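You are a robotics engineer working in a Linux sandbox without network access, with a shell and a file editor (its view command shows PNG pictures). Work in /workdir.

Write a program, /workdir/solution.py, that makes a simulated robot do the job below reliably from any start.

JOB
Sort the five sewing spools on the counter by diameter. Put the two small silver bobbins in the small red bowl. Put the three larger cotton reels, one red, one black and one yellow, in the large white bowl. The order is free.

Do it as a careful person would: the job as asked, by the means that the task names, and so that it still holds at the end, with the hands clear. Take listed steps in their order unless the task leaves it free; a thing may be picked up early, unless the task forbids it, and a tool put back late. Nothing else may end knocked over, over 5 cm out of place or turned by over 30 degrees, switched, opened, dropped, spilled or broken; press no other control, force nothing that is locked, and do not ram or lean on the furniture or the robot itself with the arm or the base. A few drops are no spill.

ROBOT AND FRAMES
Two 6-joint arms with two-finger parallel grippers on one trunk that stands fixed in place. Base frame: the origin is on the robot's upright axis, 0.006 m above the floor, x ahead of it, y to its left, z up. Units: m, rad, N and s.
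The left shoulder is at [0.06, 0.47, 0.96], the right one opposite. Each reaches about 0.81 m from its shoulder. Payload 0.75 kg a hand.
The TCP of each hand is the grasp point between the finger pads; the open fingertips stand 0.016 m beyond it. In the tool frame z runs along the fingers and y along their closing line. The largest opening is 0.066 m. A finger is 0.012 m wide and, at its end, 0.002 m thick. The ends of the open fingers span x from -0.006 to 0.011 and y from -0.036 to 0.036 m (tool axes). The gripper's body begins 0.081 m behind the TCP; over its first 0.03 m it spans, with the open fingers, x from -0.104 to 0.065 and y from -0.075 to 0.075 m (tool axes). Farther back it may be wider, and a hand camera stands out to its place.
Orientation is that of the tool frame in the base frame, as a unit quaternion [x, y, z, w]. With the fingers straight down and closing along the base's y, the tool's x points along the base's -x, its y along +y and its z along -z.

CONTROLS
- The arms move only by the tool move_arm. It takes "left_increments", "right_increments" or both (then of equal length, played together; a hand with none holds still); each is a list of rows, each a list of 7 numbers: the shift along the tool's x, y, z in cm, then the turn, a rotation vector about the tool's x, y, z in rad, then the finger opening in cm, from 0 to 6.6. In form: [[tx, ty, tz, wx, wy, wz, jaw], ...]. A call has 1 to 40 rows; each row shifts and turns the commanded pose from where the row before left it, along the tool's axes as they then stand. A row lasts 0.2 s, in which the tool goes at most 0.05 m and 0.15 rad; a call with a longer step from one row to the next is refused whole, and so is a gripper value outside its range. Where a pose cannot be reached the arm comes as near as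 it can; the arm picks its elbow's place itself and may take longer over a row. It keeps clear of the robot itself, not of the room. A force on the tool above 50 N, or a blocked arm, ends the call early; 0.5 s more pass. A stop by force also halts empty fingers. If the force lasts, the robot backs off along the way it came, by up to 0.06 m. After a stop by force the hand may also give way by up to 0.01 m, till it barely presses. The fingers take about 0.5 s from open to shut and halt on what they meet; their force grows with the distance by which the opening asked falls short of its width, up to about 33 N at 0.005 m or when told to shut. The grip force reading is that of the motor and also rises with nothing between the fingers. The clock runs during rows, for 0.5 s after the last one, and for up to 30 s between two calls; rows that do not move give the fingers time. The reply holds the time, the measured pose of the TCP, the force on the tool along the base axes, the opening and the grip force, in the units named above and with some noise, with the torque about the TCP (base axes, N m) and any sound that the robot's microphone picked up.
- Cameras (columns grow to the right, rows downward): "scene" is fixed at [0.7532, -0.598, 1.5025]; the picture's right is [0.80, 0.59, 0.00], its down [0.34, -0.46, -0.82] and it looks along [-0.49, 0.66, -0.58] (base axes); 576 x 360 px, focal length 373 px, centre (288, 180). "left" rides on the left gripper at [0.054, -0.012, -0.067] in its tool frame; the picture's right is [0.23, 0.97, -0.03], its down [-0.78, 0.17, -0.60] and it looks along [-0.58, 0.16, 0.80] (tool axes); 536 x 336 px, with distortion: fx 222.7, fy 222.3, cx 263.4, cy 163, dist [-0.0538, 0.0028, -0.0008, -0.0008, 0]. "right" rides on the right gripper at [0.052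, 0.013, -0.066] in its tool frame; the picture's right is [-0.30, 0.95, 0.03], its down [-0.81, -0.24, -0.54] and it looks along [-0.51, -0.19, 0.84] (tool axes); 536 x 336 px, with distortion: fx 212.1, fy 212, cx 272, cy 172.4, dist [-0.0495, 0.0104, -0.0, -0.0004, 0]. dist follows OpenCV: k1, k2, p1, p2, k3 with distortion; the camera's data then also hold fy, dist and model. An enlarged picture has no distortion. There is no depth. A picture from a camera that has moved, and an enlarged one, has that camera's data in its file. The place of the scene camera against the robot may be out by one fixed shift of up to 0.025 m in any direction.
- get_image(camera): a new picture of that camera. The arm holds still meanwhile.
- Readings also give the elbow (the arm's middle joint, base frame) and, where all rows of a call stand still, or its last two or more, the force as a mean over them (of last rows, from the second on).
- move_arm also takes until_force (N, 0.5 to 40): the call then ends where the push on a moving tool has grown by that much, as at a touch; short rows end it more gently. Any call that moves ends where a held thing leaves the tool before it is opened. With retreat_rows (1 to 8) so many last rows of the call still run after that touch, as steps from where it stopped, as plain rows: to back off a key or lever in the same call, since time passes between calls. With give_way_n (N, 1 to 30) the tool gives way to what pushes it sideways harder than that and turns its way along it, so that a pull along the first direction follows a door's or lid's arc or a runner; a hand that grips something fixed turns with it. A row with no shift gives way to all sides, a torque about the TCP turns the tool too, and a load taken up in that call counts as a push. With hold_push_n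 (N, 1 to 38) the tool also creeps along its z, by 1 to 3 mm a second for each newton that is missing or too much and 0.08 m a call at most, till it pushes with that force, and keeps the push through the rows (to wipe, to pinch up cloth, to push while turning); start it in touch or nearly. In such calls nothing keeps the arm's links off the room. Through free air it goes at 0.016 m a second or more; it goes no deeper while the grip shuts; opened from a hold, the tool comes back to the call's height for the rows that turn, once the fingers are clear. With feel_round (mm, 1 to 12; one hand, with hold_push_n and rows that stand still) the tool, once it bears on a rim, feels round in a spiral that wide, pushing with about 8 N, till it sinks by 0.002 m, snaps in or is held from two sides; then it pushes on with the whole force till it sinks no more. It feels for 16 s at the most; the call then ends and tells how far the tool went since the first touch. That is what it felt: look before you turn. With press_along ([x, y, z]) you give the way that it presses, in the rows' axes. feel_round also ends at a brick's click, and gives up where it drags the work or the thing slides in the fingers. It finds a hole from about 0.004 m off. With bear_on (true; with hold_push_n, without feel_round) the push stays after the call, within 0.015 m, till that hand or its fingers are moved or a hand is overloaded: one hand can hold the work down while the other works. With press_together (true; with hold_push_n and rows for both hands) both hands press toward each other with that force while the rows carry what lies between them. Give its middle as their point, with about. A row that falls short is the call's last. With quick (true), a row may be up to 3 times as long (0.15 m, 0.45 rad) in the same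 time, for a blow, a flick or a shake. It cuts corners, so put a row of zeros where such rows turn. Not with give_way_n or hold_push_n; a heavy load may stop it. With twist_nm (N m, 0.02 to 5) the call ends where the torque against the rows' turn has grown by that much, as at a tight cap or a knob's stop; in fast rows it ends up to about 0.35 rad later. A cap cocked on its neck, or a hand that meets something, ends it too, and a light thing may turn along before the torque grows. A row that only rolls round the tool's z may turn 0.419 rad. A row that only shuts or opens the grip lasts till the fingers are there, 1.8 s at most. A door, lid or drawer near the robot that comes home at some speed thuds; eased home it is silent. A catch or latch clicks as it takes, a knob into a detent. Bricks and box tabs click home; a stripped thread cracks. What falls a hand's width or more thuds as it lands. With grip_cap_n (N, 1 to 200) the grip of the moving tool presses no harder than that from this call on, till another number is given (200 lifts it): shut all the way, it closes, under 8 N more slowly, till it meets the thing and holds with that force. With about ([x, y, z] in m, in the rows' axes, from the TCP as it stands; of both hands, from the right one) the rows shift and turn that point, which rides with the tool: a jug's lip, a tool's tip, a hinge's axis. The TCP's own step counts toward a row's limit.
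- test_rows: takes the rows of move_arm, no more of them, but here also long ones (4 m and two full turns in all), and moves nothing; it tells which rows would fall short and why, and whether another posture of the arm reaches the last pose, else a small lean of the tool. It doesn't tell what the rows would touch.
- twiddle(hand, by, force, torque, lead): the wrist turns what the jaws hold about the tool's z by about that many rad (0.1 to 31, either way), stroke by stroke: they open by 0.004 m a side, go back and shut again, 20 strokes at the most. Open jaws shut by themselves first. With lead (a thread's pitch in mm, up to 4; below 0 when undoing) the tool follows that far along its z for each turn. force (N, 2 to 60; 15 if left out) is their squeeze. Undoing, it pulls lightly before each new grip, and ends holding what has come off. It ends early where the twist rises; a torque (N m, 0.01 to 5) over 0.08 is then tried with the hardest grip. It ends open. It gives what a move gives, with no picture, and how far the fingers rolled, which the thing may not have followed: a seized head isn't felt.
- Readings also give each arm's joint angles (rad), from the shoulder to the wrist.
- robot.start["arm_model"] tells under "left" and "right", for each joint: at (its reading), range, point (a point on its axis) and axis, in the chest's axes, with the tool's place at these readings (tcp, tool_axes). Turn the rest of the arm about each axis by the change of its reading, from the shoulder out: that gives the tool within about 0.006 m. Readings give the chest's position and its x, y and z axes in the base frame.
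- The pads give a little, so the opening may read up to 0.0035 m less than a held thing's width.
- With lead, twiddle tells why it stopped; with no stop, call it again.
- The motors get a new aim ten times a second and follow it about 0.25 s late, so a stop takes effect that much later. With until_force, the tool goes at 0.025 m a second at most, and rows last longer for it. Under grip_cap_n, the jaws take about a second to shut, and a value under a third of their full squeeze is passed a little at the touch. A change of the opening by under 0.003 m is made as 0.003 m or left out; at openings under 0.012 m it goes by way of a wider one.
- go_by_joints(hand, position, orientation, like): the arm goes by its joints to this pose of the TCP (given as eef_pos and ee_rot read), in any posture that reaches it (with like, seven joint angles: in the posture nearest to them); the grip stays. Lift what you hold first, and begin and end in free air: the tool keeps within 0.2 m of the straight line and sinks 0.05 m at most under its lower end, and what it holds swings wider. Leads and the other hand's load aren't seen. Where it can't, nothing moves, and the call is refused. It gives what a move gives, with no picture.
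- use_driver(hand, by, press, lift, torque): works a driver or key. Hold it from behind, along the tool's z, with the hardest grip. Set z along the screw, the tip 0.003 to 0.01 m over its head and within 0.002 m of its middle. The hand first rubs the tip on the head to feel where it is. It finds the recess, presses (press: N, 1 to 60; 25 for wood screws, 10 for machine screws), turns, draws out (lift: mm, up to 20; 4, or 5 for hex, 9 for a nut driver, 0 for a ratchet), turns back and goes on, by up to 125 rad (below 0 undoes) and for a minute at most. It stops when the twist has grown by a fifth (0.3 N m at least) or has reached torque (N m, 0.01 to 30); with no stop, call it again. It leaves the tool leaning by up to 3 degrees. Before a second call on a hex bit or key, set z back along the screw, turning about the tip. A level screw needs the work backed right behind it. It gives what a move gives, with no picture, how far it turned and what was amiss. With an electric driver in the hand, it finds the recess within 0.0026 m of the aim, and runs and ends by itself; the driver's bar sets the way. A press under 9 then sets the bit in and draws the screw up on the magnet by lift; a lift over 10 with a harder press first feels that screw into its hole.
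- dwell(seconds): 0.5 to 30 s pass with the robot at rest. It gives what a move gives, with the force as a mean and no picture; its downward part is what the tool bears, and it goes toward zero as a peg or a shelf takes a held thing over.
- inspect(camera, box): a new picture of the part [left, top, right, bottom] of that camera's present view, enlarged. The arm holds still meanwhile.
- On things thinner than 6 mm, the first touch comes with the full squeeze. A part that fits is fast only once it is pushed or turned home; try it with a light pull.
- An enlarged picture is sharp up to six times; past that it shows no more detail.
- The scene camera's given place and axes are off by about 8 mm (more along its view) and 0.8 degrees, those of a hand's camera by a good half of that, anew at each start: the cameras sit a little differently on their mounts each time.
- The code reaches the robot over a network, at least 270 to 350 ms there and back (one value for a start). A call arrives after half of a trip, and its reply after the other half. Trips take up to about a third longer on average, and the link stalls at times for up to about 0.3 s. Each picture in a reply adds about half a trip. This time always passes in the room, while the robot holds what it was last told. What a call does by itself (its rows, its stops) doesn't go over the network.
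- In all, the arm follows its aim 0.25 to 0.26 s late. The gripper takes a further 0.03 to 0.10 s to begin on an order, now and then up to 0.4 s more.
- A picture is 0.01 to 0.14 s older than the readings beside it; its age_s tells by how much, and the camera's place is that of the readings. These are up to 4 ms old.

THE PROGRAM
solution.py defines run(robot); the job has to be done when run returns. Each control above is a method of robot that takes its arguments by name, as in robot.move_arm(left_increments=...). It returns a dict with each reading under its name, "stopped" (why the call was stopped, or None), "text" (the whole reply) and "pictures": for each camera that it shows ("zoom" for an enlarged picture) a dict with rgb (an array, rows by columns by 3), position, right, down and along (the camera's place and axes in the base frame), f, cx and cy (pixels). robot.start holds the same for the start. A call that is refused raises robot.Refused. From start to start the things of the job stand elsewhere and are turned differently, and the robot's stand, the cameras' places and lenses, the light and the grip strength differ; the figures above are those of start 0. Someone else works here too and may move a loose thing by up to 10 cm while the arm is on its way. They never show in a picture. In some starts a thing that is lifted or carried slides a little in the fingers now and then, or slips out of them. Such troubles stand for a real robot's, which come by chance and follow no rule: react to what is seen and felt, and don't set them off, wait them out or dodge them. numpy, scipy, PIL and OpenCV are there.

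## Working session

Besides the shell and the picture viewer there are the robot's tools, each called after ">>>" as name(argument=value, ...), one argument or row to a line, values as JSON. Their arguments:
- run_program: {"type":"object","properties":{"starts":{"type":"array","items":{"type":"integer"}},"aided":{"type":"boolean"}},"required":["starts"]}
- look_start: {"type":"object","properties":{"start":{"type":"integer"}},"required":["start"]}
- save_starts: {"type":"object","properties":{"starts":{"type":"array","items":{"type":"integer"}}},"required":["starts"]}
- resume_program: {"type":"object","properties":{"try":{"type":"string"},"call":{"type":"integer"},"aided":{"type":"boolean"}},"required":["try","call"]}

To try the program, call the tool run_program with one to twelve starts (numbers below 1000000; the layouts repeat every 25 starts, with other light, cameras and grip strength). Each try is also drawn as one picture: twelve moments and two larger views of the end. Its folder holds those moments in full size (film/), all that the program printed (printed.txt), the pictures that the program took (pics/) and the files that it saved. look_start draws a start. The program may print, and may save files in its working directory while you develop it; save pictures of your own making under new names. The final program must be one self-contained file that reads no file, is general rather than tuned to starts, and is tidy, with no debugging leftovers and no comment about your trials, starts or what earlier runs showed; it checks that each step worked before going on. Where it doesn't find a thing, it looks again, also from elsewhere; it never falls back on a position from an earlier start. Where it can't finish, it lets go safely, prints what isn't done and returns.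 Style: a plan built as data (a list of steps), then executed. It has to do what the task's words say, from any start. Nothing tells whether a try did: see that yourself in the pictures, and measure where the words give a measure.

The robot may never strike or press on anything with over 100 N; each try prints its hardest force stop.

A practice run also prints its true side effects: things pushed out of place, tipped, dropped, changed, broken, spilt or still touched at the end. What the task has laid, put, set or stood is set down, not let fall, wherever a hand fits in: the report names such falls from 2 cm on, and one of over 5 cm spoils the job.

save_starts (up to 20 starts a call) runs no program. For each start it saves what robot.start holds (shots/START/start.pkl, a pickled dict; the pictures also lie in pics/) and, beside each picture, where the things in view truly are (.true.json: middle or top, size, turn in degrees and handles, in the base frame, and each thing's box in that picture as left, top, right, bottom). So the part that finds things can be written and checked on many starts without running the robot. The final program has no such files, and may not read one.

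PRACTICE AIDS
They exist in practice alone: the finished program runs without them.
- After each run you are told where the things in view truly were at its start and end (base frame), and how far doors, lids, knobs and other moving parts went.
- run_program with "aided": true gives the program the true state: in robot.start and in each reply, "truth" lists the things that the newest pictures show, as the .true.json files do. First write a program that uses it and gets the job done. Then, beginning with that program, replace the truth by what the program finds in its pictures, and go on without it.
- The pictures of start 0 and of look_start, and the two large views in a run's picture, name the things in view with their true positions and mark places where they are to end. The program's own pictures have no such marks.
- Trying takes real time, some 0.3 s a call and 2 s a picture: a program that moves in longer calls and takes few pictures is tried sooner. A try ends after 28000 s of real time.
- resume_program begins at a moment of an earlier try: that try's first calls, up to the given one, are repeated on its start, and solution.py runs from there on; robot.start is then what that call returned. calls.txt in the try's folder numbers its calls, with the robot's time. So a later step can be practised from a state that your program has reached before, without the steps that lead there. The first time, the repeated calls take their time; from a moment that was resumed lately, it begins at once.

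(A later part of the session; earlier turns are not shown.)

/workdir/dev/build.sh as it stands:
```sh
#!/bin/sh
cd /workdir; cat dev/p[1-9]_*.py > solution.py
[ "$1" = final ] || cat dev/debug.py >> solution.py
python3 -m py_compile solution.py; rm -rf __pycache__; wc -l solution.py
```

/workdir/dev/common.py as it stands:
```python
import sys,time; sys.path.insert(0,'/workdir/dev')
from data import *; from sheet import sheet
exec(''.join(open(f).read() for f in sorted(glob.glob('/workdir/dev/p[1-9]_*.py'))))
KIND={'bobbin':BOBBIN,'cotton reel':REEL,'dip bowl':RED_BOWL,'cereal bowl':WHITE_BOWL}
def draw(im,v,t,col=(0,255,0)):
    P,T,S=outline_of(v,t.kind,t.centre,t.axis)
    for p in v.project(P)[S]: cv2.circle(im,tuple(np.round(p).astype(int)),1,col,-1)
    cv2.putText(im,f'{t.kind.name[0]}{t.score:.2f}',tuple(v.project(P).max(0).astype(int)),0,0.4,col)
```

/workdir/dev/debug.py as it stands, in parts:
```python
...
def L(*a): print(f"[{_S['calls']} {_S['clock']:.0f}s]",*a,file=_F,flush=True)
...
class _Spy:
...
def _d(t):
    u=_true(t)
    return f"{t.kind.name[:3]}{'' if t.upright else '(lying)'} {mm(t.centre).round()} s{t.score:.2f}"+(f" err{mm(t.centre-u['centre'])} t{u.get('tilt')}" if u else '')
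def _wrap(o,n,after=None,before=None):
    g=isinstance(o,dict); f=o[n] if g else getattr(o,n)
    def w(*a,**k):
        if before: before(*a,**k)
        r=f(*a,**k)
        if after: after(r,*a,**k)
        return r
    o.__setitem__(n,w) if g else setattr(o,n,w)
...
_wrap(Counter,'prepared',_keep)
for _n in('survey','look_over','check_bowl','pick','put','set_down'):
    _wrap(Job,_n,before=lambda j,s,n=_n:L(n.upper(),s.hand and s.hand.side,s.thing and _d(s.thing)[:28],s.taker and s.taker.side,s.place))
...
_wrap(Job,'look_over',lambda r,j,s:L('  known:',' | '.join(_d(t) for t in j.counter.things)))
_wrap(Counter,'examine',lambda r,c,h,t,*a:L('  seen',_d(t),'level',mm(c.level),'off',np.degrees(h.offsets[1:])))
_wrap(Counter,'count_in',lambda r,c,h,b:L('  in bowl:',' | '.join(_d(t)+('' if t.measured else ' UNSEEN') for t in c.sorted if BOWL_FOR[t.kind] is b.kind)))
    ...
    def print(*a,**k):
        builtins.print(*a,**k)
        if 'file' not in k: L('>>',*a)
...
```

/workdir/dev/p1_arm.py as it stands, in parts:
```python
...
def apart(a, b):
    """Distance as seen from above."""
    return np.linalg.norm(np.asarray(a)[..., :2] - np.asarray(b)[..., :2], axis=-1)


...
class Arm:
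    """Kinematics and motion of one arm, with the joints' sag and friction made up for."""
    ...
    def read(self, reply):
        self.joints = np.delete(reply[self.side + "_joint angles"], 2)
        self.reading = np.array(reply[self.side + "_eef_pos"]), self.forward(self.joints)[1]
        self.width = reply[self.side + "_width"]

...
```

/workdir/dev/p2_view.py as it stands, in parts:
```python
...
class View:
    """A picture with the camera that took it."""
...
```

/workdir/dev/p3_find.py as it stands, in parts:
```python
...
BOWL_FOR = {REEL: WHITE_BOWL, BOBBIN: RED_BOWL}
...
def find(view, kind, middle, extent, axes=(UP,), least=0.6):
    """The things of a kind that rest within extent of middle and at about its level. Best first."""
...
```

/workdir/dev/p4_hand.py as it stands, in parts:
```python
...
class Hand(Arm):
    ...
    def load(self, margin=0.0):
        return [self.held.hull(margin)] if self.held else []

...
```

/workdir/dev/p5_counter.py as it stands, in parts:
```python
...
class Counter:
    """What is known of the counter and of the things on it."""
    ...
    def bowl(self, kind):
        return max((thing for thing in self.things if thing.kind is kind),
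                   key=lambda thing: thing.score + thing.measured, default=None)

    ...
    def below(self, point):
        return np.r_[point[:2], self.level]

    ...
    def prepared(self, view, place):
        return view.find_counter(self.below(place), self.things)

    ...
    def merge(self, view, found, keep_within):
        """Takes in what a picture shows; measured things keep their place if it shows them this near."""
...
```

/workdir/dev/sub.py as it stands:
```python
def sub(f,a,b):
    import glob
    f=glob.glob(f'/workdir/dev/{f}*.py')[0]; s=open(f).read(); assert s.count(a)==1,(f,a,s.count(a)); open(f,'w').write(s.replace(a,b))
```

```bash
cd /workdir; cat dev/p4_*.py
```

```text
# ---------------------------------------------------------------- hands

OFFSET_SPREAD = np.radians([0.4, 0.5, 2.2, 1.3, 1.9])  # how far the joints after the first may be misread


class Hand(Arm):
    """An arm with its camera and with what it holds."""

    def __init__(self, robot, side):
        super().__init__(robot, side)
        self.shifts = []
        self.sightings = []
        self.spool = self.held = None  # what it took last; the same in the tool frame, while it is held
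        self.held_width = self.grasp_tilt = 0.0
        self.parked = False
        self.first_view = View(robot.start["pictures"][side])
        position, axes = self.reading
        self.mount = (axes.T @ (self.first_view.eye - position), axes.T @ self.first_view.axes)
        self.calibrate(self.first_view)

    def calibrate(self, view):
        """Finds the camera's true place from the first pictures that show the open fingers well."""
        if self.width > FULL_OPENING - 0.002 and len(self.shifts) < 3:
            shift, share = camera_shift(view, *self.reading, self.width)
            if share > 0.85:
                self.shifts.append(shift)

    def mounted(self, view, pose=None):
        """The view, with its camera where it truly is now, or would be at another pose."""
        position, axes = pose or self.pose
        shift = np.median(self.shifts, 0) if self.shifts else 0
        view.eye, view.axes = position + axes @ (self.mount[0] + shift), axes @ self.mount[1]
        return view

    def look(self, around=None):
        """A picture of the whole view, or enlarged to the points in around."""
        if around is None:
            view = View(self.robot.get_image(camera=self.side)["pictures"][self.side])
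            self.calibrate(view)
        else:
            box = self.mounted(self.first_view).box_around(around)
            view = View(self.robot.inspect(camera=self.side, box=box)["pictures"]["zoom"])
        position, axes = self.pose
        parts = [finger_corners(self.width, side) for side in (1, -1)] + self.load(0.002)
        return self.mounted(view).without(position + part @ axes.T for part in parts)

    def load(self, margin=0.0):
        return [self.held.hull(margin)] if self.held else []

    def take(self, spool, width):
        """Shuts the fingers on a spool that should be this wide."""
        opening = self.jaw
        self.grip(0)
        if not width - 0.008 < self.width < width + 0.002:
            self.grip(opening)
            raise Trouble(f"the {self.side} hand missed the {spool}")
        position, axes = self.pose
        self.spool, self.held_width, self.grasp_tilt = spool, self.width, tilt_of(axes)
        self.held = replace(spool, centre=axes.T @ (spool.centre - position) * [1, 0, 1], axis=axes.T @ spool.axis)

    def let_go(self, release):
        """Sets the spool down and gives it with its new place. Shutting the fingers above it shows that it stayed."""
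        spool = self.spool
        for press in (0, 0.004, 0.007, 0.010):
            self.settle(release.position, release.axes)
            self.check_hold()
            position, axes = self.pose
            if position[2] > release.position[2] + 0.017:
                raise Trouble(f"something is in the way of the {spool}")
            spool.centre, spool.axis = position + axes @ self.held.centre, axes @ self.held.axis
            self.grip(release.opening)
            if press:
                self.move(position - press * UP, axes, 0.004, free=False)
            self.move(*self.raised(position, axes, spool.top[2] + 0.029), 0.012)
            self.grip(0)
            if self.width < 0.5 * self.held_width:
                self.held = None
                return spool
        raise Trouble(f"the {spool} clings to the {self.side} hand")

    def check_hold(self):
        if self.width < 0.5 * self.held_width:
            raise Trouble(f"the {self.spool} has slipped out of the {self.side} hand")

    def still_holds(self):
        self.grip(self.jaw)
        return self.jaw == 0 and self.width > 0.5 * self.held_width

    def learn(self, seen, known):
        """Fits the joints' offsets to all sightings: things stand upright, at one level, and stay in their places.

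        Puts seen right and gives the counter's level."""
        position, axes = self.pose
        local = replace(seen, centre=axes.T @ (seen.centre - position), axis=axes.T @ seen.axis)
        self.sightings = self.sightings[-19:] + [(known, self.joints, local, seen.upright, seen.half_height)]

        def misses(x):
            result, earlier = [x[:5] / OFFSET_SPREAD], {}
            for thing, joints, sighted, upright, half_height in self.sightings:
                place, true = self.forward(joints + np.r_[0, x[:5]])
                centre, slack = place + true @ sighted.centre, 2 if sighted.kind.inside else 1
                doubt = slack * (0.001 + sighted.doubt[2])
                result.append([(centre[2] - half_height - x[5]) / doubt])
                if upright:
                    result.append((true @ sighted.axis)[:2] / (slack * (0.008 + 1.5 * sighted.doubt[3:5])))
                if thing in earlier:
                    result.append((centre - earlier[thing])[:2] / (1.5 * doubt))
                earlier[thing] = centre
            return np.concatenate(result)

        x = np.r_[self.offsets[1:], seen.centre[2] - seen.half_height + self.drift[2]]
        x = least_squares(misses, x, loss="cauchy", f_scale=2.5, x_scale=[*OFFSET_SPREAD, 0.003]).x
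        self.set_offsets(np.r_[0, x[:5]])
        position, axes = self.pose
        seen.centre, seen.axis = position + axes @ local.centre, axes @ local.axis
        return x[5] - self.drift[2]

    def framing(self, position, axes, point, margin):
        """This pose, shifted till the point shows below the picture's top by this share of its height."""
        for pull in np.arange(0, 0.04, 0.004):
            pose = (position + pull * axes[:, 0], axes)
            if self.mounted(self.first_view, pose).project(point)[1] > margin * self.first_view.size[1]:
                break
        return pose

    def viewpoint(self, point, distance):
        """The most upright pose that has this point in the open part of the picture, or None."""
        for tilt in np.radians(np.arange(0, 56, 5)):
            axes = self.tool_axes(point, tilt)
            pose = self.framing(point - axes @ [-0.1 * distance - 0.012, 0, distance + 0.08 * tilt], axes, point, 0.27)
            if self.posture(*pose, 0.1) is not None:
                return pose
        return None

    def rest_pose(self, bearing):
        """Drawn back and high, turned inward by bearing."""
        position = self.shoulder + rot_z(self.sign * bearing) @ [0.24, 0, 0.2]
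        return position, self.tool_axes(position, 0)

    def bearing_clear_of(self, eye, points):
        """The bearing of the rest pose in which the arm hides the fewest of these points from a camera."""
        def hidden(bearing):
            joints = [self.shoulder, *self.links(self.posture(*self.rest_pose(bearing)))[:3]]
            body = np.concatenate([np.linspace(a, b, 8) for a, b in zip(joints, joints[1:])]) - eye
            gaps = np.linalg.norm(np.cross(unit(points - eye)[:, None], body), axis=-1).min(1)
            return (gaps < 0.07).mean() + 0.01 * bearing

        return min((0.0, 0.5, 1.0, 1.35), key=hidden)

    def raised(self, position, axes, height):
        """The pose above this one at that height, drawn in toward the shoulder if it is out of reach."""
        inward = -rot_z(self.bearing(position))[:, 0]
        for pull, tilt in product(np.arange(0, 0.12, 0.005), (0, 0.1, 0.2)):
            place = np.r_[position[:2], height] + pull * inward
            leaning = turned(tilt * np.cross(UP, inward)) @ axes
            if self.posture(place, leaning, 0.04) is not None:
                return place, leaning
        raise Trouble(f"the {self.side} arm cannot rise there")


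def gripper_points(width):
    """Points on the underside of the fingers and of the gripper's body, in the tool frame."""
    points = []
    for side in (1, -1):
        tip, knuckle, root = finger_corners(width, side).reshape(3, 4, 3)
        for corners in [*np.linspace(tip, knuckle, 9), root]:
            points += [*corners, *(corners + corners[[1, 3, 0, 2]]) / 2]
    points += product((-0.03, 0, 0.03), np.linspace(-0.075, 0.075, 11), [-0.079])
    points += product((-0.03, 0, 0.03), (-0.1, -0.085, 0.085, 0.1), [-0.105])
    points += product((-0.1, -0.08, -0.055, 0.045, 0.062), (-0.02, 0, 0.02), [-0.079])
    return np.array(points + [(0.054, y, -0.064) for y in (-0.014, 0.014)])


# ---------------------------------------------------------------- room to move

class Terrain:
    """Height maps over the counter: of the job's things by their shapes, of all else by the pictures."""
    CELL, COARSE, CELLS = 0.002, 4, 560
    MARGINS = ((0.0, 12.0), (0.004, 3.0), (0.008, 1.0), (0.014, 0.3))  # (room kept, cost of lacking it)

    def __init__(self, middle, things, views, without):
        self.level = middle[2]
        self.origin = middle[:2] - self.CELL * self.CELLS / 2
        steps = np.arange(self.CELLS) * self.CELL
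        cells = np.stack(np.meshgrid(steps, steps, indexing="ij"), -1) + self.origin
        heights, taken = np.zeros((2, self.CELLS, self.CELLS), np.float32)
        for thing in things:
            shape = self.shape_of(thing, cells)
            taken = np.maximum(taken, shape)
            heights = heights if thing is without else np.maximum(heights, shape)
        self.known = [cv2.dilate(heights, brush(margin / self.CELL)) for margin, _ in self.MARGINS]
        taken = cv2.dilate(taken, brush(0.018 / self.CELL))[::self.COARSE, ::self.COARSE] > 0
        self.cells = cells[::self.COARSE, ::self.COARSE]
        self.bare, self.clutter = self.carve(views, taken)

    def shape_of(self, thing, cells):
        if thing.kind.inside:
            distance = apart(cells, thing.centre)
            inside = np.interp(distance, *np.transpose(thing.kind.inside))
            return (inside * (distance < thing.kind.radius)).astype(np.float32)
        hull = thing.hull()
        corners = np.round((hull[:, 1::-1] - self.origin[::-1]) / self.CELL).astype(np.int32)
        return cv2.fillConvexPoly(np.zeros(cells.shape[:2], np.float32), cv2.convexHull(corners),
                                  hull[:, 2].max() - self.level)

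    def carve(self, views, taken):
        """A point is free if some picture shows bare counter behind it."""
        levels = np.arange(0, 0.11, 0.015)
        free = np.zeros((len(levels), *taken.shape), bool)
        for view, (i, height) in product(views, enumerate(levels)):
            points = np.dstack([self.cells, np.full(taken.shape, self.level + height)])
            free[i] |= view.is_bare(points)
        counter = np.zeros(taken.shape, np.uint8)
        if free[0].any():
            cv2.fillConvexPoly(counter, cv2.convexHull(cv2.findNonZero(free[0].astype(np.uint8))), 1)
        feet = cv2.morphologyEx(counter * ~(free[0] | taken), cv2.MORPH_OPEN, brush(2))
        tops = ((levels[:, None, None] + 0.008) * ~free).max(0) * cv2.dilate(feet, brush(4)) * ~taken
        return free[0], tops.astype(np.float32)

    def under(self, heights, points):
        """The map's heights at these points."""
        index = np.round((points[..., :2] - self.origin) / (self.CELL * self.CELLS / len(heights)))
        index = np.clip(index, 0, len(heights) - 1).astype(int)
        return heights[index[..., 0], index[..., 1]]

    def depth(self, heights, points):
        """How far each point lies under the map; far above it where nothing stands."""
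        under = self.under(heights, points)
        return np.where(under > 0, under + self.level - points[..., 2], -1.0)

    def cost(self, points):
        """How badly these points crowd what stands on the counter."""
        cost = sum(weight * np.sqrt(ramp(self.depth(heights, points).max() + margin / 2, 0, 0.025))
                   for heights, (margin, weight) in zip(self.known, self.MARGINS))
        return cost + 3 * np.sqrt(ramp(np.maximum(self.depth(self.clutter, points), 0).sum(), 0, 0.5))

    def lift_over(self, points):
        """How far these points must rise to pass over everything."""
        return max(self.depth(self.known[-1], points).max(), self.depth(self.clutter, points).max(),
                   self.level - points[..., 2].min())

    def clear_spots(self):
        """The bare places on the counter, and the room round each."""
        clear = (cv2.morphologyEx(self.bare.astype(np.uint8), cv2.MORPH_CLOSE, brush(1))
                 & (self.known[0][::self.COARSE, ::self.COARSE] == 0)) > 0
        return self.cells[clear], ndimage.distance_transform_edt(clear)[clear] * self.CELL * self.COARSE


@dataclass
class Move:
    """A tool pose at the work, with the opening that the fingers have there."""
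    position: np.ndarray
    axes: np.ndarray
    opening: float
    cost: float
    width: float = 0.0  # of the spool between the fingers

    def is_near(self, other):
        return apart(self.position, other.position) < 0.008 and np.linalg.norm(turn_of(self.axes @ other.axes.T)) < 0.1


def tilt_of(axes):
    return np.arccos(np.clip(-axes[2, 2], -1, 1))


def least_tilt(hand, point):
    """The least lean with which the hand reaches a point; large if it does not."""
    return next((tilt for tilt in np.radians(np.arange(0, 70, 2.5))
                 if hand.posture(point, hand.tool_axes(point, tilt), 0.1) is not None), np.pi)


def grasp_position(spool, axes):
    """Where the TCP goes to take a spool."""
    tilt, base = tilt_of(axes), spool.centre[2] - spool.half_height
    if spool.kind is REEL and spool.upright:
        touch, tip = 0.036, 0.024 + 0.004 * np.sin(tilt)
    else:
        touch, tip = max(spool.half_height, 0.009), (0.002 if spool.upright else 0.004) + 0.005 * np.sin(tilt)
    back = min((touch - tip) / np.cos(tilt), 0.014)
    return np.r_[spool.centre[:2], base + touch] - axes @ [PAD_X, 0, TIP_Z - back]


def crowding(hand, spool, terrain):
    """How badly the hand would crowd other things in taking the spool head on."""
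    axes = hand.tool_axes(spool.centre, min(least_tilt(hand, spool.top) + 0.1, 1.0))
    return terrain.cost(grasp_position(spool, axes) + gripper_points(2 * spool.kind.radius + 0.024) @ axes.T)


def cheapest(moves, earlier):
    """The best of the moves, or None; an earlier choice is kept unless another is clearly better."""
    return min(moves, key=lambda move: move.cost - 1.5 * bool(earlier and move.is_near(earlier)), default=None)


def plan_grasp(hand, spool, terrain, wanted_tilt, earlier):
    """The cheapest way for this hand to take the spool, or None."""
    if spool.upright:
        swings = [(swing, 2 * spool.kind.radius) for swing in np.radians(np.arange(-100, 101, 10))]
    else:
        along = np.arctan2(spool.axis[1], spool.axis[0]) - hand.bearing(spool.centre)
        swings = [((along + i * np.pi / 2 + np.pi) % (2 * np.pi) - np.pi,
                   spool.kind.height if i % 2 else 2 * spool.kind.radius) for i in range(4)]
    least = 15 if spool.kind is BOBBIN else 0  # thin flanges dig into pads that meet them squarely
    most = 65 if spool.kind is REEL and spool.upright else 50
    moves = []
    for (swing, width), (play, squeeze_cost) in product(swings, ((0.024, 0), (0.014, 0.5))):
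        opening = min(width + play, FULL_OPENING)
        points = gripper_points(opening)
        for tilt in np.radians(np.arange(least, most + 1, 5)):
            axes = hand.tool_axes(spool.centre, tilt, swing)
            position = grasp_position(spool, axes)
            joints = hand.posture(position, axes, 0.05)
            if abs(swing) < 2.2 and joints is not None:
                placed = position + points @ axes.T
                cost = (terrain.cost(placed) + squeeze_cost + 0.3 * swing ** 2 + 2 * tilt ** 2 + 0.5 * joints[3] ** 2
                        + 4 * max(wanted_tilt - tilt, 0) + (width > 0.04)
                        + 1.5 * (hand.posture(position + 0.03 * UP, axes, 0.12) is None)
                        + 10 * ramp(placed[points[:, 2] < -0.05, 2].min() - terrain.level, 0.008, -0.002))
                cost += sum(1.5 for other in spool.failed if np.linalg.norm(turn_of(other @ axes.T)) < 0.3)
                moves.append(Move(position, axes, opening, cost, width))
    return cheapest(moves, earlier and replace(earlier, position=grasp_position(spool, earlier.axes)))


def plan_release(hand, spots, terrain, earlier):
    """The cheapest way to set the held spool down at one of the spots, (place, cost), or None."""
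    opening = min(hand.held_width + (0.009 if hand.held.kind is REEL else 0.007), FULL_OPENING)
    points, hull, moves = gripper_points(opening), hand.held.hull(), []
    lean_cost = 25 if hand.held.kind is REEL else 4
    for (spot, spot_cost), swing, lean in product(spots, np.radians(np.arange(-90, 91, 15)),
                                                  np.radians([0, -8, 8, -16, 16, -26, 26, -40, 40])):
        tilt = hand.grasp_tilt + lean
        axes = hand.tool_axes(spot, tilt, swing)
        position = np.r_[spot[:2], terrain.level] - axes @ hand.held.centre
        load = position + hull @ axes.T
        rise = (terrain.under(terrain.known[0], load) + terrain.level - load[:, 2]).max() + 0.001
        position, perch = position + rise * UP, load[:, 2].min() + rise - terrain.level
        joints = hand.posture(position, axes, 0.06)
        if tilt > -0.25 and joints is not None:
            cost = (0.6 * terrain.cost(position + points @ axes.T) + spot_cost + 0.3 * swing ** 2 + tilt ** 2
                    + 0.5 * joints[3] ** 2 + lean_cost * lean ** 2 + 400 * max(perch - 0.009, 0))
            moves.append(Move(position, axes, opening, cost))
    return cheapest(moves, earlier)
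```

```bash
cd /workdir; cat dev/data.py | head -60; ls shots/2010 shots/2010/pics; python3 -c "
import json;print(json.dumps(json.load(open('/workdir/shots/2010/pics/000_scene.true.json')))[:1200])"; dev/build.sh
```

```text
import pickle,glob,cv2,numpy as np
np.set_printoptions(precision=1,suppress=True,linewidth=200)
def dec(p): return dict(p,rgb=cv2.imdecode(p['rgb'],1)[...,::-1].copy())
def runs(pat='00[67]_*'):
    for f in sorted(glob.glob(f'/workdir/runs/{pat}/log.pkl')):
        st,log=pickle.load(open(f,'rb'))
        for l in log: l['pic']=dec(l['pic'])
        yield f.split('/')[-2],st,log
shots/2010:
pics
start.pkl

shots/2010/pics:
000_left.json
000_left.png
000_left.true.json
000_right.json
000_right.png
000_right.true.json
000_scene.json
000_scene.png
000_scene.true.json
{"time_s": 0.0, "things": [{"name": "bobbin", "centre": [0.287, -0.733, 0.926], "size": [0.021, 0.021, 0.012], "yaw": 105.0, "tilt": 0, "foot_top_z": [0.92, 0.932], "box": [325, 291, 334, 302]}, {"name": "dip bowl", "centre": [0.208, -0.641, 0.94], "size": [0.084, 0.082, 0.041], "yaw": -102.0, "tilt": 0, "foot_top_z": [0.92, 0.961], "box": [259, 272, 296, 305]}, {"name": "bobbin", "centre": [0.488, -0.464, 0.926], "size": [0.021, 0.021, 0.012], "yaw": 115.0, "tilt": 0, "foot_top_z": [0.92, 0.932], "box": [295, 204, 303, 212]}, {"name": "cotton reel", "centre": [0.383, -0.55, 0.944], "size": [0.03, 0.03, 0.048], "yaw": -5.0, "tilt": 0, "foot_top_z": [0.92, 0.968], "box": [292, 224, 303, 246]}, {"name": "cereal bowl", "centre": [0.582, -0.324, 0.949], "size": [0.144, 0.14, 0.059], "yaw": 51.0, "tilt": 0, "foot_top_z": [0.92, 0.979], "box": [262, 150, 308, 184]}, {"name": "cotton reel", "centre": [0.458, -0.667, 0.944], "size": [0.03, 0.03, 0.048], "yaw": -51.0, "tilt": 0, "foot_top_z": [0.92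, 0.968], "box": [345, 230, 358, 252]}, {"name": "cotton reel", "centre": [0.373, -0.682, 0.944], "size": [0.03, 0.03, 0.048], "yaw": -108.0, "tilt": 0, "foot_top_z": [0.92, 0.968], "box": [329, 2
1656 solution.py
```

```bash
cd /workdir; cat > dev/t_scene3.py <<'E'
from common import *
import json
class R:
    def __init__(s,st): s.start=st
for d in sorted(glob.glob('/workdir/shots/[23][0-9][0-9][0-9]'))[int(sys.argv[1])::2]:
    st=pickle.load(open(d+'/start.pkl','rb')); r=R(st)
    arms=[Arm(r,s) for s in('left','right')]
    c=Counter(r,arms)
    scene=View(st['pictures']['scene']); found=[]
    t=time.time()
    for offset in (0,-0.45,0.45):
        place=c.below(c.ahead+[0,offset,0]); c.prepared(scene,place)
        for kind in BOWL_FOR.values(): found+=find(scene,kind,place,0.5,least=0.5)[:1]
    c.merge(scene,found,0.04)
    T=json.load(open(d+'/pics/000_scene.true.json'))['things']
    out=[]
    for kind in BOWL_FOR.values():
        b=c.bowl(kind); u=[x for x in T if KIND.get(x['name']) is kind]
        out.append(f"{kind.name}: "+('NONE' if b is None else f"s{b.score:.2f} err {1000*apart(b.centre,u[0]['centre']):.0f}" if u else 'no truth')+(f" at {u[0]['centre']}" if u else ' hidden'))
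    print(d[-4:],int(d[-4:])%25,*out,f'{time.time()-t:.0f}s',flush=True)
E
(timeout 560 python3 dev/t_scene3.py 0 > /tmp/a0 2>&1 &  timeout 560 python3 dev/t_scene3.py 1 > /tmp/a1 2>&1; wait); cat /tmp/a0 /tmp/a1
```

```text
2010 10 white bowl: s0.90 err 31 at [0.582, -0.324, 0.949] red bowl: s0.89 err 23 at [0.208, -0.641, 0.94] 4s
2060 10 white bowl: s0.93 err 29 at [0.582, -0.324, 0.949] red bowl: s0.89 err 23 at [0.208, -0.641, 0.94] 4s
2101 1 white bowl: s0.82 err 32 at [0.415, 0.289, 0.945] red bowl: s0.86 err 16 at [0.521, -0.24, 0.936] 3s
2153 3 white bowl: s0.98 err 11 at [0.497, 0.299, 0.934] red bowl: s0.87 err 10 at [0.481, -0.338, 0.925] 3s
2205 5 white bowl: s0.92 err 9 at [0.517, 0.214, 0.944] red bowl: s0.90 err 3 at [0.587, -0.241, 0.935] 3s
2257 7 white bowl: s0.91 err 12 at [0.463, 0.157, 0.93] red bowl: s0.91 err 11 at [0.408, -0.345, 0.921] 3s
2309 9 white bowl: s0.81 err 27 at [0.462, 0.373, 0.931] red bowl: s0.86 err 19 at [0.464, -0.119, 0.922] 3s
2362 12 white bowl: s0.84 err 47 at [0.354, 0.407, 0.942] red bowl: s0.91 err 30 at [0.519, -0.015, 0.933] 3s
2414 14 white bowl: s0.89 err 20 at [0.41, 0.319, 0.94] red bowl: s0.83 err 14 at [0.357, -0.175, 0.931] 3s
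2466 16 white bowl: s0.95 err 14 at [0.42, 0.385, 0.947] red bowl: s0.88 err 12 at [0.429, -0.145, 0.938] 3s
2518 18 white bowl: s0.93 err 20 at [0.43, 0.3, 0.948] red bowl: s0.91 err 16 at [0.533, -0.16, 0.939] 3s
2570 20 white bowl: s0.87 err 10 at [0.378, 0.289, 0.932] red bowl: s0.86 err 10 at [0.453, -0.093, 0.923] 3s
2622 22 white bowl: s0.80 err 25 at [0.45, 0.352, 0.932] red bowl: s0.88 err 13 at [0.409, -0.303, 0.923] 3s
2674 24 white bowl: s0.90 err 47 at [0.518, 0.377, 0.945] red bowl: s0.91 err 29 at [0.551, -0.207, 0.936] 3s
2735 10 white bowl: s0.92 err 10 at [0.582, -0.324, 0.949] red bowl: s0.79 err 8 at [0.208, -0.641, 0.94] 3s
2786 11 white bowl: s0.92 err 14 at [0.432, 0.463, 0.944] red bowl: s0.83 err 6 at [0.397, -0.073, 0.935] 3s
2846 21 white bowl: s0.98 err 8 at [0.334, 0.384, 0.949] red bowl: s0.94 err 15 at [0.36, -0.059, 0.94] 3s
2879 4 white bowl: s0.91 err 11 at [0.548, 0.035, 0.949] red bowl: s0.86 err 13 at [0.485, -0.401, 0.94] 3s
2948 23 white bowl: s0.93 err 12 at [0.478, 0.135, 0.939] red bowl: s0.81 err 6 at [0.491, -0.279, 0.929] 4s
2985 10 white bowl: s0.65 err 52 at [0.582, -0.324, 0.949] red bowl: s0.91 err 35 at [0.208, -0.641, 0.94] 4s
2035 10 white bowl: s0.84 err 31 at [0.582, -0.324, 0.949] red bowl: s0.87 err 20 at [0.208, -0.641, 0.94] 4s
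2085 10 white bowl: s0.95 err 26 at [0.582, -0.324, 0.949] red bowl: s0.87 err 13 at [0.208, -0.641, 0.94] 4s
2127 2 white bowl: s0.83 err 34 at [0.398, 0.271, 0.945] red bowl: s0.90 err 17 at [0.347, -0.136, 0.935] 3s
2179 4 white bowl: s0.97 err 20 at [0.548, 0.035, 0.949] red bowl: s0.89 err 23 at [0.485, -0.401, 0.94] 3s
2231 6 white bowl: s0.84 err 4 at [0.399, 0.333, 0.935] red bowl: s0.89 err 10 at [0.381, -0.185, 0.926] 3s
2283 8 white bowl: s0.95 err 25 at [0.411, 0.399, 0.947] red bowl: s0.91 err 17 at [0.458, -0.209, 0.938] 3s
2336 11 white bowl: s0.96 err 29 at [0.432, 0.463, 0.944] red bowl: s0.84 err 20 at [0.397, -0.073, 0.935] 3s
2388 13 white bowl: s0.91 err 32 at [0.355, 0.198, 0.942] red bowl: s0.93 err 12 at [0.392, -0.166, 0.933] 4s
2440 15 white bowl: s0.89 err 7 at [0.468, 0.198, 0.93] red bowl: s0.90 err 13 at [0.548, -0.289, 0.921] 4s
2492 17 white bowl: s0.78 err 29 at [0.438, 0.26, 0.938] red bowl: s0.88 err 24 at [0.451, -0.237, 0.929] 3s
2544 19 white bowl: s0.94 err 27 at [0.434, 0.366, 0.932] red bowl: s0.88 err 27 at [0.471, -0.137, 0.922] 3s
2596 21 white bowl: s0.96 err 14 at [0.334, 0.384, 0.949] red bowl: s0.93 err 12 at [0.36, -0.059, 0.94] 3s
2648 23 white bowl: s0.93 err 14 at [0.478, 0.135, 0.939] red bowl: s0.94 err 10 at [0.491, -0.279, 0.929] 4s
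2700 0 white bowl: s0.89 err 19 at [0.417, 0.256, 0.934] red bowl: s0.89 err 15 at [0.472, -0.277, 0.925] 3s
2760 10 white bowl: s0.89 err 50 at [0.582, -0.324, 0.949] red bowl: s0.86 err 31 at [0.208, -0.641, 0.94] 4s
2812 12 white bowl: s0.93 err 28 at [0.354, 0.407, 0.942] red bowl: s0.85 err 41 at [0.519, -0.015, 0.933] 4s
2858 8 white bowl: s0.95 err 3 at [0.411, 0.399, 0.947] red bowl: s0.91 err 8 at [0.458, -0.209, 0.938] 3s
2905 5 white bowl: s0.95 err 14 at [0.517, 0.214, 0.944] red bowl: s0.91 err 38 at [0.587, -0.241, 0.935] 3s
2972 22 white bowl: s0.87 err 8 at [0.45, 0.352, 0.932] red bowl: s0.86 err 5 at [0.409, -0.303, 0.923] 3s
3011 11 white bowl: s0.95 err 25 at [0.432, 0.463, 0.944] red bowl: s0.83 err 20 at [0.397, -0.073, 0.935] 3s
```

```bash
cd /workdir; sed -i "s/for _n in('survey','look_over',/for _n in('survey','look_out','look_over',/" dev/debug.py; cat >> /tmp/ins.txt <<'E'
E
python3 - <<'E'
s=open('/workdir/dev/debug.py').read()
s=s.replace("_wrap(Counter,'examine',","_wrap(Job,'look_out',lambda r,j,s:L('  known:',' | '.join(_d(t) for t in j.counter.things)))\n_wrap(Counter,'examine',",1)
open('/workdir/dev/debug.py','w').write(s)
E
dev/build.sh
```

```text
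1657 solution.py
```

>>> run_program(
  starts=[610,2985],
  aided=true,
)

```text
start 610: the program ran to its end; ended at 420 s after 182 calls; force stops 0; side effects: none; picture: runs/028_start610/film.png
truly, at the start (base frame, m): bobbin middle [0.287, -0.733, 0.926], turned 105.0 degrees; dip bowl middle [0.208, -0.641, 0.94], turned -102.0 degrees; bobbin middle [0.488, -0.464, 0.926], turned 115.0 degrees; cotton reel middle [0.383, -0.55, 0.944], turned -5.0 degrees; cereal bowl middle [0.582, -0.324, 0.949], turned 51.0 degrees; cotton reel middle [0.458, -0.667, 0.944], turned -51.0 degrees; cotton reel middle [0.373, -0.682, 0.944], turned -108.0 degrees
truly, at the end (base frame, m): bobbin middle [0.214, -0.648, 0.933], turned 101.0 degrees; dip bowl middle [0.206, -0.639, 0.94], turned -107.0 degrees; bobbin middle [0.196, -0.635, 0.933], turned 88.0 degrees; cotton reel middle [0.588, -0.346, 0.951], turned 54.0 degrees; cereal bowl middle [0.582, -0.324, 0.949], turned 51.0 degrees; cotton reel middle [0.563, -0.317, 0.951], turned -57.0 degrees; cotton reel middle [0.599, -0.312, 0.951], turned -43.0 degrees; orange half middle [0.556, -0.622, 0.945], turned 88.0 degrees; milk jug middle [0.635, -0.489, 0.967], turned 136.0 degrees; fruit board middle [0.554, -0.662, 0.924], turned 88.0 degrees; orange half middle [0.553, -0.702, 0.945], turned 88.0 degrees
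truly, parts that move: baking cabinet top drawer slides from 0 (shut) to 420 (open) mm: 60.7 at the start, 60.7 to 60.7 on the way, 60.7 at the end; pod coffee machine long cup button slides from 0 (shut) to 2 (open) mm: -0 at the start, -0 to -0 on the way, -0 at the end
Step check_bowl failed: the red bowl is not where it was thought to be.
Step pick failed: the cotton reel is not where it was thought to be.
Step pick failed: the cotton reel is not where it was thought to be.
Step pick failed: the cotton reel is not where it was thought to be.
calls 182 clock 419.9 cpu 142

start 2985: the program ran to its end; ended at 384 s after 169 calls; force stops 0; side effects: none; picture: runs/028_start2985/film.png
truly, at the start (base frame, m): bobbin middle [0.287, -0.733, 0.926], turned 105.0 degrees; dip bowl middle [0.208, -0.641, 0.94], turned -102.0 degrees; bobbin middle [0.488, -0.464, 0.926], turned 115.0 degrees; cotton reel middle [0.383, -0.55, 0.944], turned -5.0 degrees; cereal bowl middle [0.582, -0.324, 0.949], turned 51.0 degrees; cotton reel middle [0.458, -0.667, 0.944], turned -51.0 degrees; cotton reel middle [0.373, -0.682, 0.944], turned -108.0 degrees
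truly, at the end (base frame, m): bobbin middle [0.217, -0.653, 0.933], turned 106.0 degrees; dip bowl middle [0.209, -0.644, 0.94], turned -103.0 degrees; bobbin middle [0.208, -0.641, 0.934], turned 68.0 degrees; cotton reel middle [0.598, -0.311, 0.951], turned 40.0 degrees; cereal bowl middle [0.582, -0.324, 0.949], turned 51.0 degrees; cotton reel middle [0.563, -0.318, 0.951], turned -48.0 degrees; cotton reel middle [0.59, -0.344, 0.951], turned -19.0 degrees; orange half middle [0.556, -0.622, 0.945], turned 88.0 degrees; fruit board middle [0.554, -0.662, 0.924], turned 88.0 degrees; milk jug middle [0.635, -0.489, 0.967], turned 136.0 degrees; orange half middle [0.553, -0.702, 0.945], turned 88.0 degrees
truly, parts that move: baking cabinet top drawer slides from 0 (shut) to 420 (open) mm: 60.7 at the start, 60.7 to 60.7 on the way, 60.7 at the end
Step check_bowl failed: the white bowl is not where it was thought to be.
calls 169 clock 384.2 cpu 130
```

```bash
cd /workdir; cut -c1-260 runs/028_start610/log.txt | grep -v "carried\|settled\|held:" | head -70; echo; cut -c1-260 runs/028_start2985/log.txt | head -24
```

```text
[0 0s] SURVEY None None None None
[7 4s]   scene: whi [ 541. -382.  942.] s0.94  | red [ 145. -723.  932.] s0.86  | cot [ 328. -627.  936.] s0.95  | bob [ 226. -823.  918.] s0.63  | cot [ 407. -757.  936.] s0.95  | cot [ 316. -772.  936.] s0.94  | bob [ 443. -532.  918.] s0.71 
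[7 4s] CHECK_BOWL right red [ 145. -723.  932.] s0.8 None None
[11 19s] >> Step check_bowl failed: the red bowl is not where it was thought to be.
[11 19s] CHECK_BOWL right whi [ 541. -382.  942.] s0.9 None None
[13 27s]   seen whi [ 589. -339.  942.] s0.94 err[  7.  -15.2  -7.5] t0 level 912.0 off [0. 0. 0. 0. 0.]
[16 32s]   seen whi [ 586. -330.  950.] s0.96 err[ 3.6 -6.5  0.8] t0 level 920.3 off [-0.  -0.   1.7 -0.2  0.1]
[17 32s]   in bowl: 
[17 32s] LOOK_OVER right None None [ 0.5 -0.2  0.9]
[19 43s]   known: whi [ 582. -339.  950.] s0.96 err[  0.5 -14.7   0.8] t0 | cot [ 328. -627.  936.] s0.95 err[-45.4  54.8  -8. ] t0 | bob [ 226. -823.  918.] s0.63 err[-60.8 -89.7  -8.1] t0 | cot [ 407. -757.  936.] s0.95 err[ 33.7 -74.9  -8. ] t0 | cot [ 316.
[19 43s] LOOK_OVER right None None [ 0.1 -0.7  0.9]
[21 51s]   known: whi [ 582. -339.  950.] s0.96 err[  0.5 -14.7   0.8] t0 | cot [ 328. -627.  936.] s0.95 err[-45.4  54.8  -8. ] t0 | bob [ 226. -823.  918.] s0.63 err[-60.8 -89.7  -8.1] t0 | cot [ 407. -757.  936.] s0.95 err[ 33.7 -74.9  -8. ] t0 | cot [ 316.
[21 51s] CHECK_BOWL right red [ 202. -649.  941.] s0.8 None None
[24 55s]   seen red [ 209. -648.  940.] s0.98 err[ 1.3 -6.8  0.1] t0 level 920.0 off [ 0.  -0.   2.7 -0.1  0. ]
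[25 55s]   in bowl: 
[25 55s] LOOK_OVER right None None [ 0.4 -0.5  0.9]
[27 64s]   known: whi [ 582. -339.  950.] s0.96 err[  0.5 -14.7   0.8] t0 | cot [ 328. -627.  936.] s0.95 err[-45.4  54.8  -8. ] t0 | bob [ 283. -744.  926.] s0.76 err[ -3.9 -11.1  -0.1] t0 | cot [ 369. -694.  944.] s0.95 err[ -4.  -11.5   0. ] t0 | cot [ 316.
[27 64s] PICK right cot [ 328. -627.  936.] s0.9 None None
[31 70s] >> Step pick failed: the cotton reel is not where it was thought to be.
[31 70s] PICK right cot [ 384. -558.  944.] s0.9 None None
[34 77s]   seen cot [ 390. -554.  944.] s0.95 err[ 6.7 -3.5 -0.5] t0 level 919.7 off [ 0.1 -0.   3.8  0.  -0.1]
[34 77s]   grasp tilt 5 swing 0 open 53 cost 0.02 at [ 392. -554.  960.]
[38 86s] >> Step pick failed: the cotton reel is not where it was thought to be.
[38 86s] PICK right cot [ 377. -682.  944.] s0.9 None None
[41 94s]   seen cot [ 385. -683.  944.] s0.97 err[11.7 -0.9 -0.3] t0 level 919.7 off [ 0.1  0.   4.   0.1 -0.1]
[41 94s]   grasp tilt 5 swing 0 open 53 cost 0.02 at [ 387. -684.  960.]
[44 98s]   seen cot [ 387. -682.  946.] s0.97 err[13.8 -0.3  1.8] t0 level 920.6 off [ 0.1  0.   4.1 -0.1 -1. ]
[48 110s]   took 26.0 [ 3.1  0.  14.4]
[48 110s] PUT right cot [ 387. -682.  946.] s0.9 None None
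[48 110s]   release tilt 5 swing 15 open 35 cost 0.03 at [ 599. -323.  967.]
[52 117s]   seen whi [ 588. -321.  950.] s0.96 err[5.9 3.1 0.9] t0 level 920.6 off [ 0.1  0.   4.  -0.1 -1.1]
[52 117s]   release tilt 5 swing 15 open 35 cost 0.03 at [ 604. -305.  967.]
[55 123s]   seen whi [ 587. -320.  950.] s0.96 err[4.7 4.3 1.1] t0 level 920.6 off [ 0.1  0.   4.  -0.1 -1.2]
[55 123s]   release tilt 5 swing 15 open 35 cost 0.03 at [ 603. -304.  967.]
[61 139s] CHECK_BOWL right whi [ 587. -320.  950.] s0.9 None None
[65 143s]   seen whi [ 586. -322.  950.] s0.96 err[4.1 2.4 0.6] t0 level 920.5 off [ 0.1  0.   4.  -0.2 -1.3]
[66 143s]   in bowl: cot [ 603. -310.  950.] s0.97 err[ 4.2  2.  -1.4] t0
[66 143s] PICK right cot [ 316. -772.  936.] s0.9 None None
[70 155s] >> Step pick failed: the cotton reel is not where it was thought to be.
[70 155s] LOOK_OVER right None None [ 0.3 -0.8  0.9]
[72 163s]   known: whi [ 586. -322.  950.] s0.96 err[4.1 2.4 0.6] t0 | bob [ 301. -736.  926.] s0.90 err[13.7 -2.7  0.4] t0 | bob [ 486. -478.  918.] s0.84 err[ -1.9 -14.3  -8.1] t0 | red [ 209. -648.  940.] s0.98 err[ 1.3 -6.8  0.1] t0 | cot [ 473. -674.  944
[72 163s] SURVEY None None None None
[76 171s]   scene: whi [ 586. -322.  950.] s0.96  | bob [ 274. -758.  926.] s0.90  | bob [ 486. -478.  918.] s0.84  | red [ 209. -648.  940.] s0.98  | cot [ 473. -674.  944.] s0.89  | cot [ 346. -483.  944.] s0.95 
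[76 171s] PICK right cot [ 346. -483.  944.] s0.9 None None
[79 183s]   seen cot [ 361. -477.  944.] s0.97 err[ 8.  -3.4 -0.2] t0 level 920.5 off [ 0.2  0.   4.  -0.2 -1.3]
[79 183s]   grasp tilt 5 swing 0 open 53 cost 0.02 at [ 363. -477.  960.]
[82 190s]   seen cot [ 361. -475.  944.] s0.97 err[ 8.3 -0.6  0. ] t0 level 920.4 off [ 0.2  0.1  4.  -0.2 -2.4]
[86 202s]   took 26.0 [ 3.6 -0.  15.7]
[86 202s] PUT right cot [ 361. -475.  944.] s0.9 None None
[86 202s]   release tilt 5 swing 45 open 35 cost 1.37 at [ 593. -340.  968.]
[90 208s]   seen whi [ 587. -321.  950.] s0.96 err[5.3 3.3 1. ] t0 level 920.5 off [ 0.2  0.1  4.  -0.2 -2.5]
[90 208s]   release tilt 5 swing 45 open 35 cost 1.36 at [ 594. -339.  968.]
[96 225s] CHECK_BOWL right whi [ 587. -321.  950.] s0.9 None None
[100 230s]   seen whi [ 586. -320.  950.] s0.97 err[4.4 3.6 1.2] t0 level 920.5 off [ 0.2  0.1  4.  -0.2 -2.5]
[101 230s]   in bowl: cot [ 604. -309.  950.] s0.97 err[ 4.7  3.4 -1.3] t0 | cot [ 592. -343.  950.] s0.97 err[ 4.1  3.1 -0.6] t0
[101 230s] PICK right cot [ 473. -674.  944.] s0.8 None None
[104 242s]   seen cot [ 471. -666.  945.] s0.94 err[12.7  1.2  0.8] t0 level 920.5 off [ 0.2  0.1  4.  -0.2 -2.5]
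[104 242s]   grasp tilt 15 swing 20 open 43 cost 2.66 at [ 472. -666.  962.]
[108 249s]   seen cot [ 471. -665.  945.] s0.94 err[13.2  2.1  0.7] t0 level 920.6 off [ 0.2  0.1  4.  -0.2 -3. ]
[112 260s]   took 26.0 [ 5.9 -0.  15.4]
[112 260s] PUT right cot [ 471. -665.  945.] s0.9 None None
[112 260s]   release tilt 15 swing -30 open 35 cost 2.36 at [ 568. -316.  969.]
[116 268s]   seen whi [ 586. -319.  951.] s0.97 err[4.  5.1 1.8] t0 level 920.6 off [ 0.2  0.1  4.  -0.2 -3. ]
[116 268s]   release tilt 15 swing -30 open 35 cost 2.95 at [ 567. -314.  969.]
[122 285s] CHECK_BOWL right whi [ 586. -319.  951.] s0.9 None None
[126 290s]   seen whi [ 587. -320.  950.] s0.97 err[4.9 4.4 1.2] t0 level 920.6 off [ 0.2  0.1  4.  -0.2 -3.1]
[127 290s]   in bowl: cot [ 603. -308.  950.] s0.97 err[ 4.3  4.3 -0.5] t0 | cot [ 593. -342.  950.] s0.97 err[ 4.8  4.1 -0.5] t0 | cot [ 567. -313.  951.] s0.94 err[4.2 3.9 0.2] t0
[127 290s] PICK right bob [ 274. -758.  926.] s0.9 None None
[130 304s]   seen bob [ 302. -735.  927.] s0.96 err[14.9 -2.2  0.7] t0 level 920.6 off [ 0.2  0.1  4.  -0.2 -3.1]
[130 304s]   grasp tilt 15 swing 0 open 44 cost 0.14 at [ 302. -735.  940.]

[0 0s] SURVEY None None None None
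[9 4s]   scene: red [ 238. -624.  932.] s0.91  | whi [436. 925. 941.] s0.54 
[9 4s] CHECK_BOWL right red [ 238. -624.  932.] s0.9 None None
[11 21s]   seen red [ 196. -654.  932.] s0.97 err[-12.4 -12.9  -7.8] t0 level 911.8 off [0. 0. 0. 0. 0.]
[14 25s]   seen red [ 207. -647.  940.] s0.98 err[-1.3 -5.8 -0.4] t0 level 919.1 off [0.  0.  1.9 0.1 0. ]
[15 25s]   in bowl: 
[15 25s] CHECK_BOWL left whi [436. 925. 941.] s0.54 e None None
[21 40s] >> Step check_bowl failed: the white bowl is not where it was thought to be.
[21 40s] PICK right bob [ 282. -743.  925.] s0.8 None None
[25 51s]   seen bob [ 298. -735.  927.] s0.95 err[11.4 -1.9  1.1] t0 level 920.8 off [0.1 0.  3.5 0.3 0. ]
[25 51s]   grasp tilt 15 swing 0 open 44 cost 0.14 at [ 298. -735.  941.]
[28 58s]   seen bob [ 302. -732.  926.] s0.95 err[15.2  1.2  0.2] t0 level 920.6 off [ 0.1  0.1  3.8  0.4 -1.3]
[30 66s]   settled [ 0.4 -0.1 -0.6] [-0.   0.  -0.1]
[32 69s]   took 20.1 [ 2.7 -0.  11.3]
[32 69s] PUT right bob [ 302. -732.  926.] s0.9 None None
[32 69s]   release tilt 15 swing 0 open 27 cost 1.48 at [ 215. -656.  946.]
[34 74s]   carried at 135.9 w 19.8
[35 74s]   held: true - thought (tool) [ 8.5 -8.7 -2.3] tilt 0 thought 0
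[36 74s]   seen red [ 220. -643.  940.] s0.98 err[12.4 -1.7  0. ] t0 level 920.7 off [ 0.1  0.1  3.9  0.4 -1.2]
[36 74s]   release tilt 15 swing 0 open 27 cost 1.48 at [ 229. -652.  947.]
[37 79s]   carried at 136.1 w 19.8
[38 79s]   held: true - thought (tool) [ 9.7 -7.4 -1.4] tilt 0 thought 0
[39 79s]   seen red [ 220. -643.  940.] s0.98 err[12.3 -1.8  0.3] t0 level 920.7 off [ 0.2  0.1  3.9  0.4 -1.2]
[39 79s]   release tilt 15 swing 0 open 27 cost 1.48 at [ 229. -652.  947.]
```

```bash
cd /workdir; cat > dev/e1.py <<'E'
from sub import sub
sub('p5','''        shifts = [bowl.centre''','''        surest = max(found, key=lambda seen: seen.score, default=None)
        found = [seen for seen in found if seen.score > 0.75 or apart(seen.centre, surest.centre) < 0.8]
        shifts = [bowl.centre''')
sub('p5','np.linalg.norm(shift) < 0.1)','np.linalg.norm(shift) < 0.14)')
E
python3 dev/e1.py; rm dev/e1.py; dev/build.sh; cat >> solution.py <<'E'
Counter.search_scene=lambda c:None
E
```

```text
1659 solution.py
```

>>> run_program(
  starts=[2985,2948,2205],
  aided=true,
)

```text
start 2985: the program ran to its end; ended at 385 s after 160 calls; force stops 0; side effects: none; picture: runs/029_start2985/film.png
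truly, at the start (base frame, m): bobbin middle [0.287, -0.733, 0.926], turned 105.0 degrees; dip bowl middle [0.208, -0.641, 0.94], turned -102.0 degrees; bobbin middle [0.488, -0.464, 0.926], turned 115.0 degrees; cotton reel middle [0.383, -0.55, 0.944], turned -5.0 degrees; cereal bowl middle [0.582, -0.324, 0.949], turned 51.0 degrees; cotton reel middle [0.458, -0.667, 0.944], turned -51.0 degrees; cotton reel middle [0.373, -0.682, 0.944], turned -108.0 degrees
truly, at the end (base frame, m): bobbin middle [0.217, -0.652, 0.933], turned 105.0 degrees; dip bowl middle [0.209, -0.643, 0.94], turned -103.0 degrees; bobbin middle [0.2, -0.634, 0.933], turned 67.0 degrees; cotton reel middle [0.592, -0.345, 0.951], turned 36.0 degrees; cereal bowl middle [0.583, -0.324, 0.949], turned 51.0 degrees; cotton reel middle [0.563, -0.318, 0.951], turned -58.0 degrees; cotton reel middle [0.598, -0.31, 0.951], turned 2.0 degrees; orange half middle [0.556, -0.622, 0.945], turned 88.0 degrees; fruit board middle [0.554, -0.662, 0.924], turned 88.0 degrees; milk jug middle [0.635, -0.489, 0.967], turned 136.0 degrees; orange half middle [0.553, -0.702, 0.945], turned 88.0 degrees
truly, parts that move: baking cabinet top drawer slides from 0 (shut) to 420 (open) mm: 60.7 at the start, 60.7 to 60.7 on the way, 60.7 at the end
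calls 160 clock 384.9 cpu 139

start 2948: the program ran to its end; ended at 477 s after 196 calls; force stops 0; side effects: none; picture: runs/029_start2948/film.png
truly, at the start (base frame, m): bobbin middle [0.486, -0.173, 0.915], turned 156.0 degrees; dip bowl middle [0.491, -0.279, 0.929], turned -39.0 degrees; bobbin middle [0.464, -0.091, 0.915], turned -141.0 degrees; cotton reel middle [0.559, -0.188, 0.933], turned -115.0 degrees; cereal bowl middle [0.478, 0.135, 0.939], turned 76.0 degrees; cotton reel middle [0.551, -0.054, 0.933], turned 6.0 degrees; cotton reel middle [0.478, -0.039, 0.933], turned 89.0 degrees; mild pod middle [0.614, 0.354, 0.928], turned 137.0 degrees; fridge door middle [0.451, 0.848, 1.261], turned to 0.0 degrees (shut 0.0, open 112.0); mild pod middle [0.646, 0.388, 0.928], turned -63.0 degrees; orange half middle [0.669, -0.199, 0.934], turned 54.0 degrees; intense pod middle [0.648, 0.323, 0.928], turned 177.0 degrees
truly, at the end (base frame, m): bobbin middle [0.498, -0.276, 0.922], turned 141.0 degrees; dip bowl middle [0.491, -0.279, 0.929], turned -39.0 degrees; bobbin middle [0.503, -0.273, 0.934], turned -156.0 degrees; cotton reel middle [0.464, 0.118, 0.94], turned 9.0 degrees; cereal bowl middle [0.478, 0.135, 0.939], turned 76.0 degrees; cotton reel middle [0.5, 0.131, 0.94], turned 37.0 degrees; cotton reel middle [0.471, 0.153, 0.94], turned 69.0 degrees; egg middle [0.618, -0.542, 0.945], turned 154.0 degrees; mild pod middle [0.614, 0.354, 0.928], turned 137.0 degrees; egg middle [0.649, -0.498, 0.945], turned 104.0 degrees; fridge door middle [0.451, 0.848, 1.261], turned to 0.0 degrees (shut 0.0, open 112.0); mild pod middle [0.646, 0.388, 0.928], turned -63.0 degrees; egg middle [0.68, -0.455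, 0.945], turned 52.0 degrees; intense pod middle [0.648, 0.323, 0.928], turned 177.0 degrees; egg tray middle [0.671, -0.515, 0.917], turned -126.0 degrees; egg middle [0.693, -0.53, 0.946], turned -106.0 degrees
truly, parts that move: fridge door turns from 0 (shut) to 112 (open) degrees: 0 at the start, 0 to 0 on the way, 0 at the end; baking cabinet top drawer slides from 0 (shut) to 420 (open) mm: 0 at the start, 0 to 0 on the way, 0 at the end
Step pick failed: the cotton reel has been moved.
calls 196 clock 477.2 cpu 148

start 2205: the program ran to its end; ended at 534 s after 224 calls; force stops 0; side effects: none; picture: runs/029_start2205/film.png
truly, at the start (base frame, m): bobbin middle [0.546, -0.151, 0.92], turned -5.0 degrees; dip bowl middle [0.587, -0.241, 0.935], turned -101.0 degrees; bobbin middle [0.49, 0.095, 0.92], turned -127.0 degrees; cotton reel middle [0.684, -0.083, 0.938], turned -42.0 degrees; cereal bowl middle [0.517, 0.214, 0.944], turned -178.0 degrees; cotton reel middle [0.592, 0.078, 0.938], turned -163.0 degrees; cotton reel middle [0.641, -0.152, 0.938], turned 63.0 degrees
truly, at the end (base frame, m): bobbin middle [0.59, -0.242, 0.928], turned 30.0 degrees; dip bowl middle [0.588, -0.24, 0.935], turned -100.0 degrees; bobbin middle [0.601, -0.233, 0.927], turned -68.0 degrees; cotton reel middle [0.503, 0.196, 0.945], turned 12.0 degrees; cereal bowl middle [0.517, 0.215, 0.944], turned -178.0 degrees; cotton reel middle [0.539, 0.218, 0.945], turned -154.0 degrees; cotton reel middle [0.504, 0.234, 0.945], turned 66.0 degrees
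truly, parts that move: baking cabinet top drawer slides from 0 (shut) to 420 (open) mm: 0 at the start, 0 to 0 on the way, 0 at the end
calls 224 clock 534.2 cpu 154
```

```bash
cd /workdir; dev/build.sh final; awk 'length>120' solution.py; grep -n "open(\|pickle\|truth\|search_scene=" solution.py; grep -n "print(" solution.py; cp solution.py dev/final_v2.py; md5sum solution.py
```

```text
1591 solution.py
1574:                print(f"Step {step.action} failed: {trouble}.")
1591:            print(f"Not done: {job.counter.lacking(kind)} {kind.name}(s) not seen in the {bowl_kind.name}.")
dbbf65a51153cb2ecdbce684b84de62a  solution.py
```

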